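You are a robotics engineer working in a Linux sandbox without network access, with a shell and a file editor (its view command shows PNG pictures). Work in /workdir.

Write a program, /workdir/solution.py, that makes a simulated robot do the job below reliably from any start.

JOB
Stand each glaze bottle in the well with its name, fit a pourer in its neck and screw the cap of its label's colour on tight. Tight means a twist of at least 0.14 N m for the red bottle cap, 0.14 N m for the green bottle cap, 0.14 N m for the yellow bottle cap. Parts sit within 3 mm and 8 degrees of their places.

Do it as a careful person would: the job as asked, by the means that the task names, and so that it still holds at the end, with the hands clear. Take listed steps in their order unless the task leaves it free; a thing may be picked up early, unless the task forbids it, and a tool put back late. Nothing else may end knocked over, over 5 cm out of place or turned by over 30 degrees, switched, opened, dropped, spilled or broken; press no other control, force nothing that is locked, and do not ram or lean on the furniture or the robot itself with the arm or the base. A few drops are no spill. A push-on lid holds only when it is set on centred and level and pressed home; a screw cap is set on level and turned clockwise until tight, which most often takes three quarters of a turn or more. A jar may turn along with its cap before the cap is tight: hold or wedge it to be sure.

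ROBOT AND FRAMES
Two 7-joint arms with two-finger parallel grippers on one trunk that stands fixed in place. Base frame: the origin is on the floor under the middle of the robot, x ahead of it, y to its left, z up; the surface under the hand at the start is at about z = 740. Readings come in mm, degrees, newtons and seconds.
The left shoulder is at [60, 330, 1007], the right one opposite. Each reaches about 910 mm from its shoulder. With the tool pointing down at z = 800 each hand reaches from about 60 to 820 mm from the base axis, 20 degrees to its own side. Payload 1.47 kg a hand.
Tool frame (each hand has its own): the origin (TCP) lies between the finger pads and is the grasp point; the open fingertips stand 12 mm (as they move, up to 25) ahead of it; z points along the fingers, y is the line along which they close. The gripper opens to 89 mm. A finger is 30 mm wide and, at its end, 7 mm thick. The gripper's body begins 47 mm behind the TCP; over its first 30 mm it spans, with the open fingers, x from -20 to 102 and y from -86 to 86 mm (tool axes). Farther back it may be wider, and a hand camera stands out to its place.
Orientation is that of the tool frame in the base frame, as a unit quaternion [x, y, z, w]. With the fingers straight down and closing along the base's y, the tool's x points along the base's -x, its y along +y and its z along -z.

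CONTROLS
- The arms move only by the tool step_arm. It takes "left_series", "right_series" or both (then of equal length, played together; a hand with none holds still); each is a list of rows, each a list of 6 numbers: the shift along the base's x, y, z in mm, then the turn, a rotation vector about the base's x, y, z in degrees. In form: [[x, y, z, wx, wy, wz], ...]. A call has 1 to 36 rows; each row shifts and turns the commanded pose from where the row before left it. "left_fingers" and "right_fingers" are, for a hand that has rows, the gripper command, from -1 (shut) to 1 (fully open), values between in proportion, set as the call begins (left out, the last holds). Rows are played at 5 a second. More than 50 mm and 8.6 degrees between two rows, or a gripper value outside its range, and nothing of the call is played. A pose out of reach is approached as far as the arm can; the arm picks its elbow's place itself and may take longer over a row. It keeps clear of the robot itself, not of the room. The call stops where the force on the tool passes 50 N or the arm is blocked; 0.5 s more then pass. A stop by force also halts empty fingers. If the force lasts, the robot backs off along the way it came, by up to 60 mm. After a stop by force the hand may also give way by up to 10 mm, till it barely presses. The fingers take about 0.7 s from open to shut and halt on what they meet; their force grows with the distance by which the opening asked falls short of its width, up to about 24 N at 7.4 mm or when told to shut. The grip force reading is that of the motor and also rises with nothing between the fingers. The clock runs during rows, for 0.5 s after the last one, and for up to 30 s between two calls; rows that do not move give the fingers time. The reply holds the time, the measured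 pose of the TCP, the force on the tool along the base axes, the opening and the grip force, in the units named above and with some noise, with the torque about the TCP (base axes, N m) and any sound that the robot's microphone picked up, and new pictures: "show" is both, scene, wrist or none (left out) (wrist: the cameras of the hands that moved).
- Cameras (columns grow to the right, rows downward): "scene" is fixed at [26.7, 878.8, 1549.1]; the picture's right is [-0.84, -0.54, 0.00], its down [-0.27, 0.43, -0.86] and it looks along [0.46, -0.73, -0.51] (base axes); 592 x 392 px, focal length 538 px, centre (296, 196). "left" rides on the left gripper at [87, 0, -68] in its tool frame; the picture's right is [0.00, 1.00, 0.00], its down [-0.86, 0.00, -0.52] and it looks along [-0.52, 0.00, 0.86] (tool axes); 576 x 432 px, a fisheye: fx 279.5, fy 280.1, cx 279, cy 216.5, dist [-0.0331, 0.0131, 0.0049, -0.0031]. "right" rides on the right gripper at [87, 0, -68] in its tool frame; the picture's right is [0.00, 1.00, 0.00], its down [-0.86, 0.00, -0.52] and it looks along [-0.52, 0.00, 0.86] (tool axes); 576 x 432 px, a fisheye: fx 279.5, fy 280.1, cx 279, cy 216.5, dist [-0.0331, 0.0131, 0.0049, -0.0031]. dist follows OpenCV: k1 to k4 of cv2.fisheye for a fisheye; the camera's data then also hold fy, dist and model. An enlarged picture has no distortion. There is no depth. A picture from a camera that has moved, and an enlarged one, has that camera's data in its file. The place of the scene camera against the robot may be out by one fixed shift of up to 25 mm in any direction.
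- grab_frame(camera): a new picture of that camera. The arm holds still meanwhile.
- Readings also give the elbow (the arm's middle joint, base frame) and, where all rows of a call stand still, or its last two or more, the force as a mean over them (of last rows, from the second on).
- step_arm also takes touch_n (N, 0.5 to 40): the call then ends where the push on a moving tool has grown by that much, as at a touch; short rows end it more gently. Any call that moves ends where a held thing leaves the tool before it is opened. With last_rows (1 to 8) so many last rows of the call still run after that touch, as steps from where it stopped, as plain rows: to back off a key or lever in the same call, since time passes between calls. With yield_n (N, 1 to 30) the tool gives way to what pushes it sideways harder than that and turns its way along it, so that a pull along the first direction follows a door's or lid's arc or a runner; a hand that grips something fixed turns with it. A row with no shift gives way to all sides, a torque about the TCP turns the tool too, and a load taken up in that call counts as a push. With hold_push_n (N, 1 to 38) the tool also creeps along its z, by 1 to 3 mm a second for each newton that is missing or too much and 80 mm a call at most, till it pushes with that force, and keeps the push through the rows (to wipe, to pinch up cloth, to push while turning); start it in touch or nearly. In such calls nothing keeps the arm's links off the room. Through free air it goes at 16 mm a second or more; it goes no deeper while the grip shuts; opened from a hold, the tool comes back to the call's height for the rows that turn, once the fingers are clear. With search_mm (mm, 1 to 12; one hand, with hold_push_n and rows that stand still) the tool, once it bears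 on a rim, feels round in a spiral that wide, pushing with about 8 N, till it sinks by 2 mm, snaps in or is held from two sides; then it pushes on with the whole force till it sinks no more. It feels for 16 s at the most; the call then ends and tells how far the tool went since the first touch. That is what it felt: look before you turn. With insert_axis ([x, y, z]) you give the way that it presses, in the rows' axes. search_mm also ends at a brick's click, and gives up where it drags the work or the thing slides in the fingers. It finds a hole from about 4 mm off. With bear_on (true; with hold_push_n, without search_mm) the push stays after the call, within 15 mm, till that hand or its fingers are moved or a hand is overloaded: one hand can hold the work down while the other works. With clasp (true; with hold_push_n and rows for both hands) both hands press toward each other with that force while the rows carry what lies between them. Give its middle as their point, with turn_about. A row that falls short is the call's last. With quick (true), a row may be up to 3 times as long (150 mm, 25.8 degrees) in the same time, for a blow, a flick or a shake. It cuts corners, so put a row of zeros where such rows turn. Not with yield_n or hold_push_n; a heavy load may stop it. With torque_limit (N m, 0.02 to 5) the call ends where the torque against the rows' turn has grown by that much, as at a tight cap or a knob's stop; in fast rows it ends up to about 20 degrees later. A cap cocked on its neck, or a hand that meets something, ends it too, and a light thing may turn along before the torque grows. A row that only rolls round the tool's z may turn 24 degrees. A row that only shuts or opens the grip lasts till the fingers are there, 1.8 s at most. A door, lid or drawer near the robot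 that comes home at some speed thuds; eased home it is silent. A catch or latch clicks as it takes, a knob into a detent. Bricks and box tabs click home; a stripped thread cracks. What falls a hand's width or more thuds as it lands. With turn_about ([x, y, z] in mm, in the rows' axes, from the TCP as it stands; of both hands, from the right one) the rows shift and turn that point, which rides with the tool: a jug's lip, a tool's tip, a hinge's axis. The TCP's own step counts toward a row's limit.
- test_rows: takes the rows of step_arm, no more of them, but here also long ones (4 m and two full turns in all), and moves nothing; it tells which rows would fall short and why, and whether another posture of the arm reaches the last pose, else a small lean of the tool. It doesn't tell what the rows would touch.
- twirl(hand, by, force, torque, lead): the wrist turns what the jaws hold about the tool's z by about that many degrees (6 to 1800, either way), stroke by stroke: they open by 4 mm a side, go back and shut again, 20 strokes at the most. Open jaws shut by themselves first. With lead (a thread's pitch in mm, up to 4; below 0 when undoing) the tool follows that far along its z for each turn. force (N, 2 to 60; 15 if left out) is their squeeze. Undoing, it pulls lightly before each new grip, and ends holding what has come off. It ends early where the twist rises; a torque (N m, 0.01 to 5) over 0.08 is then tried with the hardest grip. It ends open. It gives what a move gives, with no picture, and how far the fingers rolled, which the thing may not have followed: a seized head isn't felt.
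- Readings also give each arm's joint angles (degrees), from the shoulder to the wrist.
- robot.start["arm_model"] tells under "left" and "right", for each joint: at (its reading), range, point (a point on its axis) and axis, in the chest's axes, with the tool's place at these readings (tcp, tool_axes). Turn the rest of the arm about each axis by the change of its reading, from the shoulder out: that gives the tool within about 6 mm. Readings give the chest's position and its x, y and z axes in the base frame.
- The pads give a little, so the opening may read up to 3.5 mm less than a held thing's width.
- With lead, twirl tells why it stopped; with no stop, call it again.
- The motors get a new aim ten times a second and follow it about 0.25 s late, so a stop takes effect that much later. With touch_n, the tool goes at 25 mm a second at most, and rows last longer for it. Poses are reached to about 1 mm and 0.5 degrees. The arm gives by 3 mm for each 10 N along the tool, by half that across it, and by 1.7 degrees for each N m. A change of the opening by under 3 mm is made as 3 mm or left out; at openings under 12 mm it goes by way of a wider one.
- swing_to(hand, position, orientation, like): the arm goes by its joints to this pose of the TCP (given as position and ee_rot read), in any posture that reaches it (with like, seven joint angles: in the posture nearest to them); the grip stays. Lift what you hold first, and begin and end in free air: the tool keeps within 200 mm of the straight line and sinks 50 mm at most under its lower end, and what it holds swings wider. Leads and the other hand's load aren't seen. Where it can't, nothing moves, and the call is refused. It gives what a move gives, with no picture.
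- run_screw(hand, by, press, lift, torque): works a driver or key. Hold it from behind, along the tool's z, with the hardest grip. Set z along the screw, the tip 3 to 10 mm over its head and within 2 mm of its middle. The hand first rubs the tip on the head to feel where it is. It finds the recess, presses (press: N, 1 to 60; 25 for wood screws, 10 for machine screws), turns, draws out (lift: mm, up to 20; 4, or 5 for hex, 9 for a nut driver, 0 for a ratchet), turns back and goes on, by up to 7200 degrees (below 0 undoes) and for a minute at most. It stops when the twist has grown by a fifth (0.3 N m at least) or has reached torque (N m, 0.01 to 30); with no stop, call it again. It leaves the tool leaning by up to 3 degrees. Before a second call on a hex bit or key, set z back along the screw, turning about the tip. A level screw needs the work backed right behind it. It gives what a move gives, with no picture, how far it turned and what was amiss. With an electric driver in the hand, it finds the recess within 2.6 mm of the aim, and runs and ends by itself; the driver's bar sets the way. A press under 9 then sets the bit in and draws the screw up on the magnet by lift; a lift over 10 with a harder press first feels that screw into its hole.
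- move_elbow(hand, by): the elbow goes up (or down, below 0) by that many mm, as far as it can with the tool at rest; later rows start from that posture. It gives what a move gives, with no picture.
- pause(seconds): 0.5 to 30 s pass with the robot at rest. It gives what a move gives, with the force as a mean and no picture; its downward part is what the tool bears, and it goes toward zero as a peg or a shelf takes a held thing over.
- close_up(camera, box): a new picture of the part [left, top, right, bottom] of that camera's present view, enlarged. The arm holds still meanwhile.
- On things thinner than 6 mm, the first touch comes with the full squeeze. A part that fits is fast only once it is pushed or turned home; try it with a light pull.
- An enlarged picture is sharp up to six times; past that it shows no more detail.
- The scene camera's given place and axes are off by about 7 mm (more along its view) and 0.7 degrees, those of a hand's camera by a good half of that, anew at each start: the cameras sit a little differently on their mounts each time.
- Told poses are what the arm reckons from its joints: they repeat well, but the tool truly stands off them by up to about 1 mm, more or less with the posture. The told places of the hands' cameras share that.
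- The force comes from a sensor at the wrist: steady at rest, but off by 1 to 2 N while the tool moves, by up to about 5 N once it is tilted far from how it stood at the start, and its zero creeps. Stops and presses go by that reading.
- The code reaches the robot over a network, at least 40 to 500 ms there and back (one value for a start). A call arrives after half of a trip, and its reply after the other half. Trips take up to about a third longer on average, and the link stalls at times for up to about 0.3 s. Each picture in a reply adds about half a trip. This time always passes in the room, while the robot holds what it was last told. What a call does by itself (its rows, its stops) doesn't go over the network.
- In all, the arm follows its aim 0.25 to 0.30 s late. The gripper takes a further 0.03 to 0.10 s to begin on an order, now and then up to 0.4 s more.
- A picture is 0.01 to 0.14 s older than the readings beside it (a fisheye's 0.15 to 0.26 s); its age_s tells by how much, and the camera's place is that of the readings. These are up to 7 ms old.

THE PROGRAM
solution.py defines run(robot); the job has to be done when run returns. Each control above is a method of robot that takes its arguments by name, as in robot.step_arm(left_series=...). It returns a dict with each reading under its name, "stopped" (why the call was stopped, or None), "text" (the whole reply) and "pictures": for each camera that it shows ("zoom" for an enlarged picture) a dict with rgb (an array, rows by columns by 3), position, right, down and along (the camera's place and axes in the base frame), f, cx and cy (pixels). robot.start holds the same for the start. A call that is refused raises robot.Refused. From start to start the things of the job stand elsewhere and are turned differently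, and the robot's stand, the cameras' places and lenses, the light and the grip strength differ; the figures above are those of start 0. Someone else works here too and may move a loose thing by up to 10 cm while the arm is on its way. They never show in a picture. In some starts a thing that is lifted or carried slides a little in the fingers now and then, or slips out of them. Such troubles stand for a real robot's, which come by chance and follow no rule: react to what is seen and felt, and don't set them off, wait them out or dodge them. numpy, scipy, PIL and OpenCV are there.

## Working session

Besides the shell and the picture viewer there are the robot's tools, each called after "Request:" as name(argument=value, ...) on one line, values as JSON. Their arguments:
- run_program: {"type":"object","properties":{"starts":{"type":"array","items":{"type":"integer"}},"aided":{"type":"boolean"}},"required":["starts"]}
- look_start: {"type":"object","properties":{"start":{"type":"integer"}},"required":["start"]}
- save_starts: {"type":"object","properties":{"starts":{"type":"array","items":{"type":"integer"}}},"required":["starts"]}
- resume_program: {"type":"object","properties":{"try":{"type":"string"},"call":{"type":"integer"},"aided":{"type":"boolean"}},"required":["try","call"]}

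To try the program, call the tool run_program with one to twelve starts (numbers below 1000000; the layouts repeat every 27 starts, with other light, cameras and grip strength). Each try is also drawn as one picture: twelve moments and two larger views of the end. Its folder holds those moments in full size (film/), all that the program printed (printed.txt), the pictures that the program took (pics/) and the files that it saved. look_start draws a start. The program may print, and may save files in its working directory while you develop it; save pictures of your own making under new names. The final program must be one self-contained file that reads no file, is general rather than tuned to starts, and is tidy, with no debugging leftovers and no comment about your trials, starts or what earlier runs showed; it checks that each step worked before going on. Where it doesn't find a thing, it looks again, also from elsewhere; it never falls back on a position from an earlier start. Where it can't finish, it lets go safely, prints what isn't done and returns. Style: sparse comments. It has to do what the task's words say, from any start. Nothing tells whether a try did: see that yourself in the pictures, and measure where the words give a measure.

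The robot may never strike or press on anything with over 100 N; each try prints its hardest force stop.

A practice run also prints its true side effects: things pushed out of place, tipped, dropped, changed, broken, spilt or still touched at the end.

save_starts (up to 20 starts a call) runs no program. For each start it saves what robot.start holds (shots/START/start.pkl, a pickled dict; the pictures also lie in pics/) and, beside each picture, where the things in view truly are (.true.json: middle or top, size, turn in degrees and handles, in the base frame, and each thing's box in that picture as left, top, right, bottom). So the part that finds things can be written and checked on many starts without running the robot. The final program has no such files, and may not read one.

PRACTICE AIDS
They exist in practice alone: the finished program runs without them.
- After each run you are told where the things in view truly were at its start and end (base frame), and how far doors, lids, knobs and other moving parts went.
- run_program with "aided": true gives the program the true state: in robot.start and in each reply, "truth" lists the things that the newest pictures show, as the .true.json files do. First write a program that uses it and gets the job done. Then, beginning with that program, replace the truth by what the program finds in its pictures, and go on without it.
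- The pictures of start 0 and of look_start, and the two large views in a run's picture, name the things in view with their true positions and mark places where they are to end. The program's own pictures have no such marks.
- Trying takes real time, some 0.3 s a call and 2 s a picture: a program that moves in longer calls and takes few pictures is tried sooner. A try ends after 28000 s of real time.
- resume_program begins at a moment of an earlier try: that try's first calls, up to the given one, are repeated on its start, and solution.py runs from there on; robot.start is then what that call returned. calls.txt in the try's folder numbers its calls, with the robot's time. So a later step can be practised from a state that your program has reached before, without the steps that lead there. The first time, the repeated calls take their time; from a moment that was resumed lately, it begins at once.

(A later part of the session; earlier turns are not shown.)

```bash
cd /workdir && cat src/90_main.py; cat lib.py; cat tr.sh; cat show.py
```

```text
# ---------------------------------------------------------------- the job

POURER_SEAT, CAP_REST, CAP_SEAT = 119.0, 122.5, 113.5   # heights of their feet over the bottle's
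THREAD_PITCH, TWIST = 3.0, 0.25


class Job:
    def __init__(self, robot):
        self.room = Room()
        self.left, self.right = self.hands = [Hand(robot, name, self.room) for name in ("left", "right")]
        self.left.other, self.right.other = self.right, self.left
        self.done = set()

    def parts(self, kind, colour=None):
        return [part for part in self.room.parts if part.kind is kind and part.colour == colour]

    def scan(self, hand, centre, radius):
        """Notes the standing parts around the centre that are not known yet."""
        room, view = self.room, hand.look(centre, radius)
        for kind in (BOTTLE, CAP, POURER):
            for part in sightings(view, kind, centre, radius):
                solids = room.solids()
                if distance(solids, part.frame[:3, 3] + 8 * UP) < 5 or not in_sight(part.top[None], view.eye, solids):
                    continue
                if self.confirm(hand, part, view):
                    twins = self.parts(kind, part.colour) if part.colour else []
                    if not twins:
                        room.parts.append(part)
                    elif not twins[0].seated:
                        twins[0].frame = part.frame
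        return view

    def confirm(self, hand, part, overview):
        view, solids = hand.look(part.top, part.kind.width + 20), self.room.solids()
        if part.kind is BOTTLE:
            near = spokes(24)[spokes(24) @ (view.eye - part.top) >= 0]
            part.colour = nearest_tint(overview, place(part.frame, 19 * near + 102 * UP), GLAZE_TINT)
            trials = [Part(BOTTLE, part.colour, part.frame @ pose(rotation=turn(z=yaw))) for yaw in range(0, 90, 18)]
            part.frame = max(trials, key=lambda trial: trial.fit_upright(view, solids)).frame
        share = part.fit_upright(view, solids, 6.0 if part.kind is POURER else 4.0)
        note("confirm", part, part.frame[:2, 3], round(bearing(part.frame[:3, 0])), round(share, 2))
        return share > 0.6

    def survey(self):
        room = self.room
        rack, share = find_rack(self.right.first_view)
        room.wall = find_wall(self.right.first_view, rack)
        room.rack = pose((*rack[:2, 3], TABLE + RACK_HEIGHT), turn(z=bearing(rack[:3, 0])))
        self.left.rest()
        self.right.rest()
        views = []
        for hand, spots in ((self.left, ((180, 160), (-60, 220))),
                            (self.right, ((-80, -40), (180, -40), (220, -280), (-50, -280)))):
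            hand.other.rest()
            hand.calibrate()
            room.rack = pose((*hand.rack[:2, 3], TABLE + RACK_HEIGHT), turn(z=bearing(hand.rack[:3, 0])))
            for spot in spots:
                point = place(room.rack, (*spot, -RACK_HEIGHT))
                hand.overlook(point, 470)
                if spot[0] > 0:
                    views.append(hand.look(point, 400))
                    room.leaflet = find_leaflet(views, room.rack)
                self.scan(hand, point, 250)

    def costs(self, hand, tools, opening, back, without):
        """How awkward each tool pose is, with the way back from it; infinite where it cannot be had."""
        solids = hand.obstacles(without)
        costs = 0.5 * (180 - np.degrees(np.arccos(np.clip(tools[:, 2, 2], -1, 1))))
        margins = np.full(len(tools), np.inf)
        for share in (0.0, 1.0, 0.5, 0.25):
            left = np.flatnonzero(np.isfinite(costs))
            if len(left):
                goals = tools[left].copy()
                goals[:, :3, 3] += share * np.broadcast_to(back, (len(tools), 3))[left]
                joints, reached = hand.linkage.solve(goals)
                margins[left] = np.minimum(margins[left], hand.margins(joints, hand_balls(opening), solids))
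                costs[left] += np.where(reached & (margins[left] > 0), np.abs(joints[:, 4:]) @ (0.02, 0, 0.01), np.inf)
        return costs + 3 * np.maximum(10 - margins, 0)

    def placings(self, hand, part, held, seat, without):
        tools = np.array([seat @ spin @ np.linalg.inv(held) for spin in part.spins()])
        costs = self.costs(hand, tools, part.kind.width + 14, (part.kind.entry + 40) * UP, [part, *without])
        return tools, costs

    def choose_grasp(self, part, seat, without):
        tools, options = part.holds(), []
        back = -tools[:, :3, 2] * (85 if part.kind is BOTTLE else 50)
        for hand, (spare, extra) in itertools.product(self.hands, ((22, 0), (10, 12))):
            costs = self.costs(hand, tools, part.kind.width + spare, back, [part]) + extra
            options += [(costs[k], hand, tools[k], back[k], part.kind.width + spare)
                        for k in np.flatnonzero(np.isfinite(costs))]
        best, placing = (np.inf,), {}
        for cost, hand, tool, *rest in sorted(options, key=lambda option: option[0]):
            held = np.linalg.inv(tool) @ part.frame
            key = (hand.name, round(held[0, 2], 2))
            if cost < best[0] and key not in placing:
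                placing[key] = self.placings(hand, part, held, seat, without)[1].min()
            if cost < best[0] and cost + placing[key] < best[0]:
                best = (cost + placing[key], hand, tool, *rest)
        if len(best) == 1:
            raise Setback(f"no hand can take the {part} to its place")
        note("grasp", part, part.frame[:2, 3], best[1].name, round(best[0]), "tilt", round(180 - lean(best[2])), "open", best[4])
        return best[1:]

    def pick(self, part, seat, without=()):
        hand, tool, back, opening = self.choose_grasp(part, seat, without)
        hold = np.linalg.inv(part.frame) @ tool
        hand.other.rest()
        hand.grip(opening)
        hand.travel(shifted(tool, back))
        was = part.frame
        share = part.fit_upright(hand.look(place(part.frame, part.kind.hold * UP), part.kind.width + 18), self.room.solids([part]))
        note("hover", part, round(share, 2), part.frame[:2, 3], change(was, part.frame))
        if share < 0.6:
            self.room.parts.remove(part)
            hand.overlook(was[:3, 3], 380)
            self.scan(hand, was[:3, 3], 200)
            raise Setback(f"the {part} is not where it was")
        tool = part.frame @ hold
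        hand.go(tool, touch_n=6)
        hand.align(tool)
        hand.grip(0)
        if abs(hand.width - part.kind.width) > 3:
            hand.grip(opening)
            hand.move(shifted(tool, back))
            raise Setback(f"the fingers missed the {part}")
        hand.part, hand.held = part, np.linalg.inv(hold)
        hand.held[[0, 2], 3] = local(hand.tool, part.frame[:3, 3])[[0, 2]]
        self.check_hold(hand)
        hand.go(shifted(hand.tool, 30 * UP), step=12)
        return hand

    def check_hold(self, hand):
        part = hand.part
        view = hand.look(place(part.frame, 0.62 * part.kind.height * UP), 0.5 * part.kind.height + 15)
        start = view.tool @ hand.held @ pose(part.kind.hold * UP)
        centre = pose(start[:3, 3], view.tool[:3, :3])
        rest = np.linalg.inv(centre) @ view.tool @ hand.held
        frame, share = fit([view], part.outline, lambda state: centre @ nudge(state) @ rest,
                           (4, 0.2, 4, 0.1, 6, 0.1), (5, 3, 1.5, 1, 1))
        d = np.linalg.inv(centre) @ frame @ np.linalg.inv(rest)
        note("in hand", part, round(share, 2), change(np.eye(4), d))
        KEEP.setdefault("holds", []).append((REC.n, part.kind.name, part.colour, hand.held))

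    def fit_in(self, hand, seat, find_seat, without=()):
        part = hand.part
        kind = part.kind
        tools, costs = self.placings(hand, part, hand.held, seat, without)
        costs += [0.05 * length(change(hand.tool, tool)[3:]) for tool in tools]
        spin = part.spins()[costs.argmin()]
        hand.carry(shifted(tools[costs.argmin()], (kind.entry + 40) * UP))
        self.check_hold(hand)
        home = find_seat(hand) @ spin @ np.linalg.inv(hand.held)
        above = shifted(home, (kind.entry + 4) * UP)
        hand.go(above, step=12)
        hand.align(above)
        hand.move(shifted(home, -8 * UP), step=2.5, touch_n=10)
        note("seat", part, change(home, hand.tool)[:3])
        if hand.tool[2, 3] > home[2, 3] + 4:
            hand.move(shifted(home, (kind.entry + 40) * UP))
            raise Setback(f"the {part} does not go in")
        hand.part, part.seated = None, True
        part.frame = home @ hand.held
        hand.grip(kind.width + 14)
        hand.go(shifted(hand.tool, -hand.tool[:3, 2] * (75 if kind is BOTTLE else 45)))

    def well(self, rack, colour):
        return pose(place(rack, (0, self.room.wells[colour], -WELL_DEPTH)), turn(z=bearing(rack[:3, 0])))

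    def stand_bottle(self, colour):
        def find_well(hand):
            rack, share = fit([hand.look(seat[:3, 3] + WELL_DEPTH * UP, 130)], rack_outline,
                              lambda state: hand.rack @ nudge(state), (1, 1, 0.1, 0.01, 0.01, 0.3), (2.5, 1.5),
                              self.room.solids())
            note("rack", round(share, 2), change(self.well(hand.rack, colour), self.well(rack, colour)))
            return self.well(rack, colour)

        seat = self.well(self.room.rack, colour)
        self.fit_in(self.pick(self.parts(BOTTLE, colour)[0], seat), seat, find_well)

    def locate(self, hand, part, height, radius):
        was = part.frame
        share = part.fit_upright(hand.look(place(part.frame, height * UP), radius), self.room.solids([part]))
        note("locate", part, round(share, 2), change(was, part.frame))
        return part.frame

    def fit_pourer(self, colour):
        bottle = self.parts(BOTTLE, colour)[0]
        pourer = min(self.parts(POURER), key=lambda part: length(part.middle - bottle.middle))
        seat = shifted(bottle.frame, POURER_SEAT * UP)
        self.fit_in(self.pick(pourer, seat, [bottle]), seat,
                    lambda hand: shifted(self.locate(hand, bottle, 125, 25), POURER_SEAT * UP), [bottle])
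        pourer.colour = colour

    def set_cap(self, colour):
        bottle, pourer, cap = (self.parts(kind, colour)[0] for kind in (BOTTLE, POURER, CAP))
        seat = shifted(bottle.frame, CAP_REST * UP)
        self.fit_in(self.pick(cap, seat, [bottle, pourer]), seat,
                    lambda hand: shifted(self.locate(hand, pourer, 15, 25), (CAP_REST - POURER_SEAT) * UP),
                    [bottle, pourer])

    def tighten_cap(self, colour):
        stack = bottle, pourer, cap = [self.parts(kind, colour)[0] for kind in (BOTTLE, POURER, CAP)]
        tools = cap.holds()[:len(cap.spins())]
        costs = np.array([self.costs(hand, tools, 54, 45 * UP, stack) for hand in self.hands])
        costs[0] += 10
        h, k = np.unravel_index(costs.argmin(), costs.shape)
        hand, hold = self.hands[h], np.linalg.inv(cap.frame) @ tools[k]
        hand.other.rest()
        hand.grip(54)
        hand.travel(shifted(tools[k], 45 * UP))
        tool = self.locate(hand, cap, 17, 35) @ hold
        hand.go(tool, touch_n=6)
        hand.align(tool)
        hand.call("twirl", hand=hand.name, by=1400, force=15, torque=TWIST, lead=THREAD_PITCH)
        hand.go(shifted(hand.tool, 50 * UP))
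        cap.frame = shifted(cap.frame, (CAP_SEAT - CAP_REST) * UP)
        self.locate(hand, cap, 17, 35)

    def work(self):
        self.survey()
        before = None
        for step in (self.stand_bottle, self.fit_pourer, self.set_cap, self.tighten_cap):
            for colour in COLOURS[::-1] * 3:
                if (step, colour) in self.done or (before and (before, colour) not in self.done):
                    continue
                try:
                    note("STEP", step.__name__, colour)
                    step(colour)
                    self.done.add((step, colour))
                except Setback as setback:
                    print(step.__name__, colour, setback)
                    note("SETBACK", setback)
                    if isinstance(setback, Slip) or any(hand.part for hand in self.hands):
                        return
            before = step
        for hand in self.hands:
            hand.rest()


def run(robot):
    job = Job(robot)
    job.work()
    print("done", len(job.done))
from tools import *
import glob
exec(''.join(open(f).read() for f in sorted(glob.glob('/workdir/src/[0-8]*.py'))))
np.set_printoptions(precision=2,suppress=True,linewidth=170)
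def mkview(p,r=None,h=None,mount=None):
    r=r or p['reading']; h=h or p['cam']; T=tool_pose(r,h)
    return View(p,T,np.linalg.inv(T)@camera_pose(p) if mount is None else mount,r[h+'_width'])
def overlay(v,frame,outline,im=None,col=(0,255,255)):
    im=np.clip(v.rgb,0,255).astype(np.uint8) if im is None else im
    E=outline(local(frame,v.eye)); P=place(frame,E[:,0]); m=v.shows(P)
    for u,k in zip(v.pixels(local(v.frame,P)),m): cv2.circle(im,(int(round(u[0])),int(round(u[1]))),1,col if k else (255,0,255),-1)
    return im
def getrun(run):
    D=pickle.load(open(f'/workdir/runs/{run}/log.pkl','rb')); P=[]
    for n,c,r in D['log']:
        for a,p in r['pictures'].items():
            P.append(dict(p,reading=r,cam=c,file=sorted((f for f in glob.glob(f'/workdir/runs/{run}/pics/*.png') if '/000_' not in f),key=lambda f:int(f.split('/')[-1].split('_')[0]))[len(P)]))
    D['pics']=P; return D
def rgb(p):
    if p['rgb'] is None: p['rgb']=cv2.imread(p['file'])[...,::-1].copy()
    return p
SURV=['008_start0','008_start22']+[f'009_start{s}' for s in (1,4,7,9,12,16,20,23)]
def callview(D,c):
    p=[p for p in D['pics'] if p['call']==c][0]; return mkview(rgb(p),mount=D['keep'][p['cam']][0])
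def marks(v,b,reach=1.2,solids=(),w=320,h=400,f=1.5):
    E=b.outline(local(b.frame,v.eye)); P=place(b.frame,E[:,0]); m=v.shows(P)&in_sight(P,v.eye,solids); E=E[m]; P=P[m]
    at,n,ok=trace(v,b.frame,E,reach); u=v.pixels(local(v.frame,P)); good=ok&(abs(np.sum((u-at)*n,1))<.6)
    im=np.pad((255*(np.clip(v.rgb/255,0,1))**0.6).astype(np.uint8),((300,300),(300,300),(0,0)))
    lo=((u.min(0)+u.max(0))/2+300-(w/2,h/2)).astype(int); im=cv2.resize(im[lo[1]:lo[1]+h,lo[0]:lo[0]+w],None,fx=f,fy=f)
    for q,g,o in zip((u+300-lo+.5)*f-.5,good,ok): cv2.circle(im,tuple(np.round(q).astype(int).tolist()),1,(0,255,255) if g else (0,0,255) if o else (255,0,255),-1)
    return im
#!/bin/sh
# tr.sh run pattern before after
grep -v close_up /workdir/runs/$1/trace.txt | grep -B$3 -A$4 -m${5:-1} -E "$2" | sed 's/ q \[[^]]*\]//; s/ M \[[^]]*\]//; s/step_arm/st/; s/{} //; s/the force on the tool changed by as much as was asked.*/TOUCH/' | tr -s ' ' | cut -c1-200
from lib import *
import sys
ims=[]; size=int(sys.argv[1]); n=int(sys.argv[2])
for a in sys.argv[3:]:
    run,calls=a.split(':'); D=getrun(run)
    for c in calls.split(','):
        p=min(D['pics'],key=lambda p:abs(p['call']-int(c)-.1))
        im=cv2.resize((255*(rgb(p)['rgb']/255)**0.7).astype(np.uint8),(size,size),interpolation=cv2.INTER_AREA)
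        cv2.putText(im,f"{run.split('t')[-1]}:{p['call']}",(3,14),0,.5,(0,255,255),1); ims.append(im)
save('a.png',grid(ims,n))
```

View /workdir/start0/pics/000_scene.png

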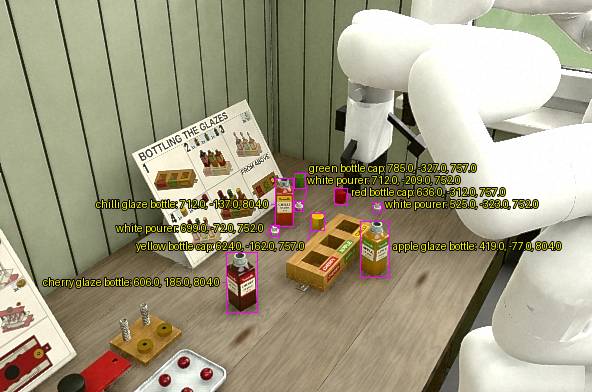

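```bash
cd /workdir && cat tools.py t15.py t17.py moved.py; ls runs | tr '\n' ' '; cat shots/0/pics/*scene.true.json | head -c 2500
```

```text
import pickle, json, numpy as np, cv2
def load(s): return pickle.load(open(f'/workdir/shots/{s}/start.pkl','rb'))
def truth(s):
    out={}
    for c in ('scene','left','right'):
        for t in json.load(open(f'/workdir/shots/{s}/pics/000_{c}.true.json'))['things']:
            out[(t['name'],tuple(t.get('centre',[])))]=t
    return list(out.values())
def save(name,rgb): cv2.imwrite('/workdir/tmp/'+name,np.ascontiguousarray(rgb[...,::-1]) if rgb.ndim==3 else rgb)
def grid(ims,n):
    h=max(i.shape[0] for i in ims); w=max(i.shape[1] for i in ims)
    r=(len(ims)+n-1)//n
    G=np.zeros((r*h,n*w,3),np.uint8)
    for k,i in enumerate(ims):
        if i.ndim==2: i=np.dstack([i]*3)
        G[k//n*h:k//n*h+i.shape[0],k%n*w:k%n*w+i.shape[1]]=i
    return G
def pics(run):
    L=pickle.load(open(f'/workdir/runs/{run}/log.pkl','rb'))
    return [dict(p,reading=r,cam=c) for n,c,r in L for p in r['pictures'].values()]
from base import proj
def ray(c,uv):
    uv=np.asarray(uv,float)
    x=(uv[...,0]-c['cx'])/c['f']; y=(uv[...,1]-c['cy'])/c.get('fy',c['f'])
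    if c.get('model')=='fisheye':
        d=np.hypot(x,y)+1e-12; t=d.copy(); k=c['dist']
        for i in range(8): t=d/(1+k[0]*t**2+k[1]*t**4+k[2]*t**6+k[3]*t**8)
        q=np.stack([x/d*np.sin(t),y/d*np.sin(t),np.cos(t)],-1)
    else:
        q=np.stack([x,y,np.ones_like(x)],-1); q/=np.linalg.norm(q,axis=-1,keepdims=True)
    return q@np.array([c['right'],c['down'],c['along']])
def hit(c,uv,val,ax=2):
    d=ray(c,uv); return c['position']+d*((val-c['position'][ax])/d[...,ax])[...,None]
def tri(obs):
    A=np.zeros((3,3));b=np.zeros(3)
    for c,uv in obs:
        d=ray(c,uv);M=np.eye(3)-np.outer(d,d);A+=M;b+=M@c['position']
    return np.linalg.solve(A,b)
def ortho(c,z,x0=200,x1=1100,y0=-700,y1=500,s=2.):
    X,Y=np.meshgrid(np.arange(x1,x0,-s),np.arange(y1,y0,-s),indexing='ij')
    uv=proj(c,np.dstack([X,Y,np.full_like(X,z)])).astype(np.float32)
    return cv2.remap(c['rgb'],uv[...,0],uv[...,1],cv2.INTER_LINEAR)
from lib import *
import collections,time,sys
R=collections.defaultdict(list); t0=time.time()
for run in ['016_start0']+[f'017_start{s}' for s in (2,3,4,5,6,7,9,10,12)]:
    D=getrun(run)
    for n,(c,kind,col,held) in enumerate(D['keep']['holds']):
        p=[p for p in D['pics'] if p['call']==c][0]; v=mkview(rgb(p),mount=D['keep'][p['cam']][0]); K=globals()[kind.upper()]
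        F=v.tool@held; out=[]
        for sl in np.arange(0,{'bottle':37,'pourer':8,'cap':22}[kind],{'bottle':6,'pourer':3.5,'cap':5}[kind]):
            b=Part(K,col,shifted(F,-sl*UP))
            sh=b.fit([v],[],(.3,.3,4,0,0,0),3.5)
            out.append((sh,change(F,b.frame)[2],b))
        sh,z,b=max(out,key=lambda o:o[0]); other=max([o[0] for o in out if abs(o[1]-z)>1.5]+[0])
        sh2=b.fit([v],[],(.5,.2,.5,0,2,0),2,v.tool[:3,:3])
        d=change(F,b.frame); d=np.r_[d[:3]@turn(z=bearing(v.tool[:3,0])),d[3:]@v.tool[:3,1]]
        R[kind].append([sh,other,z,sh2,*d])
        if sh<.65 or sh-other<.15 or abs(z)>1.3 or abs(d[0])>.8: print(run,c,col,kind,np.array(R[kind][-1]))
for k,a in R.items(): print(k,len(a),'\n',np.percentile(a,(2,15,50,85,98),axis=0).T.round(2).tolist())
print(time.time()-t0)
from lib import *
import collections,re
R=collections.defaultdict(list); S=[]
for run in ['016_start0']+[f'017_start{s}' for s in (2,3,4,5,6,7,10,12)]:
    D=getrun(run); L=open(f'runs/{run}/trace.txt').read().split('\n')
    for i,l in enumerate(L):
        m=re.search(r'hover (\w+) bottle',l)
        if not m: continue
        c=int(L[i-1].split()[0]); v=callview(D,c); p=[p for p in D['pics'] if p['call']==c][0]
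        t=min((t for t in p['reading']['truth'] if t['name'].endswith('bottle')),key=lambda t:length(t['centre']-v.tool[:3,3]))
        b=Part(BOTTLE,m[1],pose(np.array(t['centre'])-64*UP,turn(z=t['yaw']))); S.append(b.fit_resting(v,[]))
        E=b.outline(local(b.frame,v.eye)); P=place(b.frame,E[:,0]); m=v.shows(P); E=E[m]; P=P[m]
        at,nn,ok=trace(v,b.frame,E,1.0); u=v.pixels(local(v.frame,P)); d=np.sum((at-u)*nn,1)
        for e,x,o in zip(E,d,ok):
            R[('r%.0f'%np.abs(e[0,:2]).min(),'side') if abs(e[1,2])>.9 else ('z%.0f'%e[0,2],)].append(x if o else np.nan)
for k in sorted(R):
    a=np.array(R[k])
    if len(a)>60: print(k,len(a),'found %.2f'%np.isfinite(a).mean(),np.nanpercentile(a,(10,30,50,70,90)))
print(np.sort(S))
import sys,pickle,glob,numpy as np
for f in sorted(glob.glob(f'/workdir/runs/{sys.argv[1]}*/log.pkl')):
    D=pickle.load(open(f,'rb')); seen={}
    for t in D['start']['truth']: seen.setdefault(t['name'],[]).append(np.array(t['centre']))
    for n,c,r in D['log']:
        for t in r['truth'] or []:
            if not t['name'].endswith(('bottle','cap','pourer')): continue
            p=np.array(t['centre']); L=seen.setdefault(t['name'],[])
            if (t['foot_top_z'][0]<745 or t['tilt']>2) and (not L or min(np.linalg.norm(p-q) for q in L)>1.9):
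                print(f.split('/')[-2],'call',list(r['pictures'].values())[0]['call'],t['name'],t['centre'],'yaw',t['yaw'],'tilt',t['tilt']); L.append(p)
003_start23 004_start0 005_start0 006_start0 007_start0 008_start0 008_start22 009_start1 009_start12 009_start16 009_start20 009_start23 009_start4 009_start7 009_start9 010_start0 011_start0 012_start0 013_start0 014_start0 015_start0 016_start0 017_start1 017_start10 017_start11 017_start12 017_start2 017_start3 017_start4 017_start5 017_start6 017_start7 017_start8 017_start9 018_start7 {"time_s": 0.0, "things": [{"name": "cherry glaze bottle", "centre": [606.0, 185.0, 804.0], "size": [46.0, 46.0, 128.0], "yaw": -16.0, "tilt": 0, "foot_top_z": [740.0, 868.0], "box": [226, 252, 257, 312]}, {"name": "white pourer", "centre": [699.0, -72.0, 752.0], "size": [24.0, 24.0, 24.0], "yaw": -61.0, "tilt": 0, "foot_top_z": [740.0, 764.0], "box": [270, 225, 279, 236]}, {"name": "apple glaze bottle", "centre": [419.0, -77.0, 804.0], "size": [46.0, 46.0, 128.0], "yaw": 162.0, "tilt": 0, "foot_top_z": [740.0, 868.0], "box": [360, 221, 389, 277]}, {"name": "white pourer", "centre": [712.0, -209.0, 752.0], "size": [24.0, 24.0, 24.0], "yaw": -163.0, "tilt": 0, "foot_top_z": [740.0, 764.0], "box": [294, 201, 303, 211]}, {"name": "chilli glaze bottle", "centre": [712.0, -137.0, 804.0], "size": [46.0, 46.0, 128.0], "yaw": -55.0, "tilt": 0, "foot_top_z": [740.0, 868.0], "box": [275, 178, 293, 226]}, {"name": "white pourer", "centre": [525.0, -323.0, 752.0], "size": [24.0, 24.0, 24.0], "yaw": 59.0, "tilt": 0, "foot_top_z": [740.0, 764.0], "box": [373, 202, 381, 212]}, {"name": "red bottle cap", "centre": [636.0, -312.0, 757.0], "size": [34.0, 34.0, 35.0], "yaw": -153.0, "tilt": 0, "foot_top_z": [740.0, 775.0], "box": [334, 188, 347, 204]},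 {"name": "green bottle cap", "centre": [785.0, -327.0, 757.0], "size": [34.0, 34.0, 35.0], "yaw": 59.0, "tilt": 0, "foot_top_z": [740.0, 775.0], "box": [294, 173, 305, 188]}, {"name": "yellow bottle cap", "centre": [624.0, -162.0, 757.0], "size": [34.0, 34.0, 35.0], "yaw": 22.0, "tilt": 0, "foot_top_z": [740.0, 775.0], "box": [311, 213, 324, 230]}]}
```

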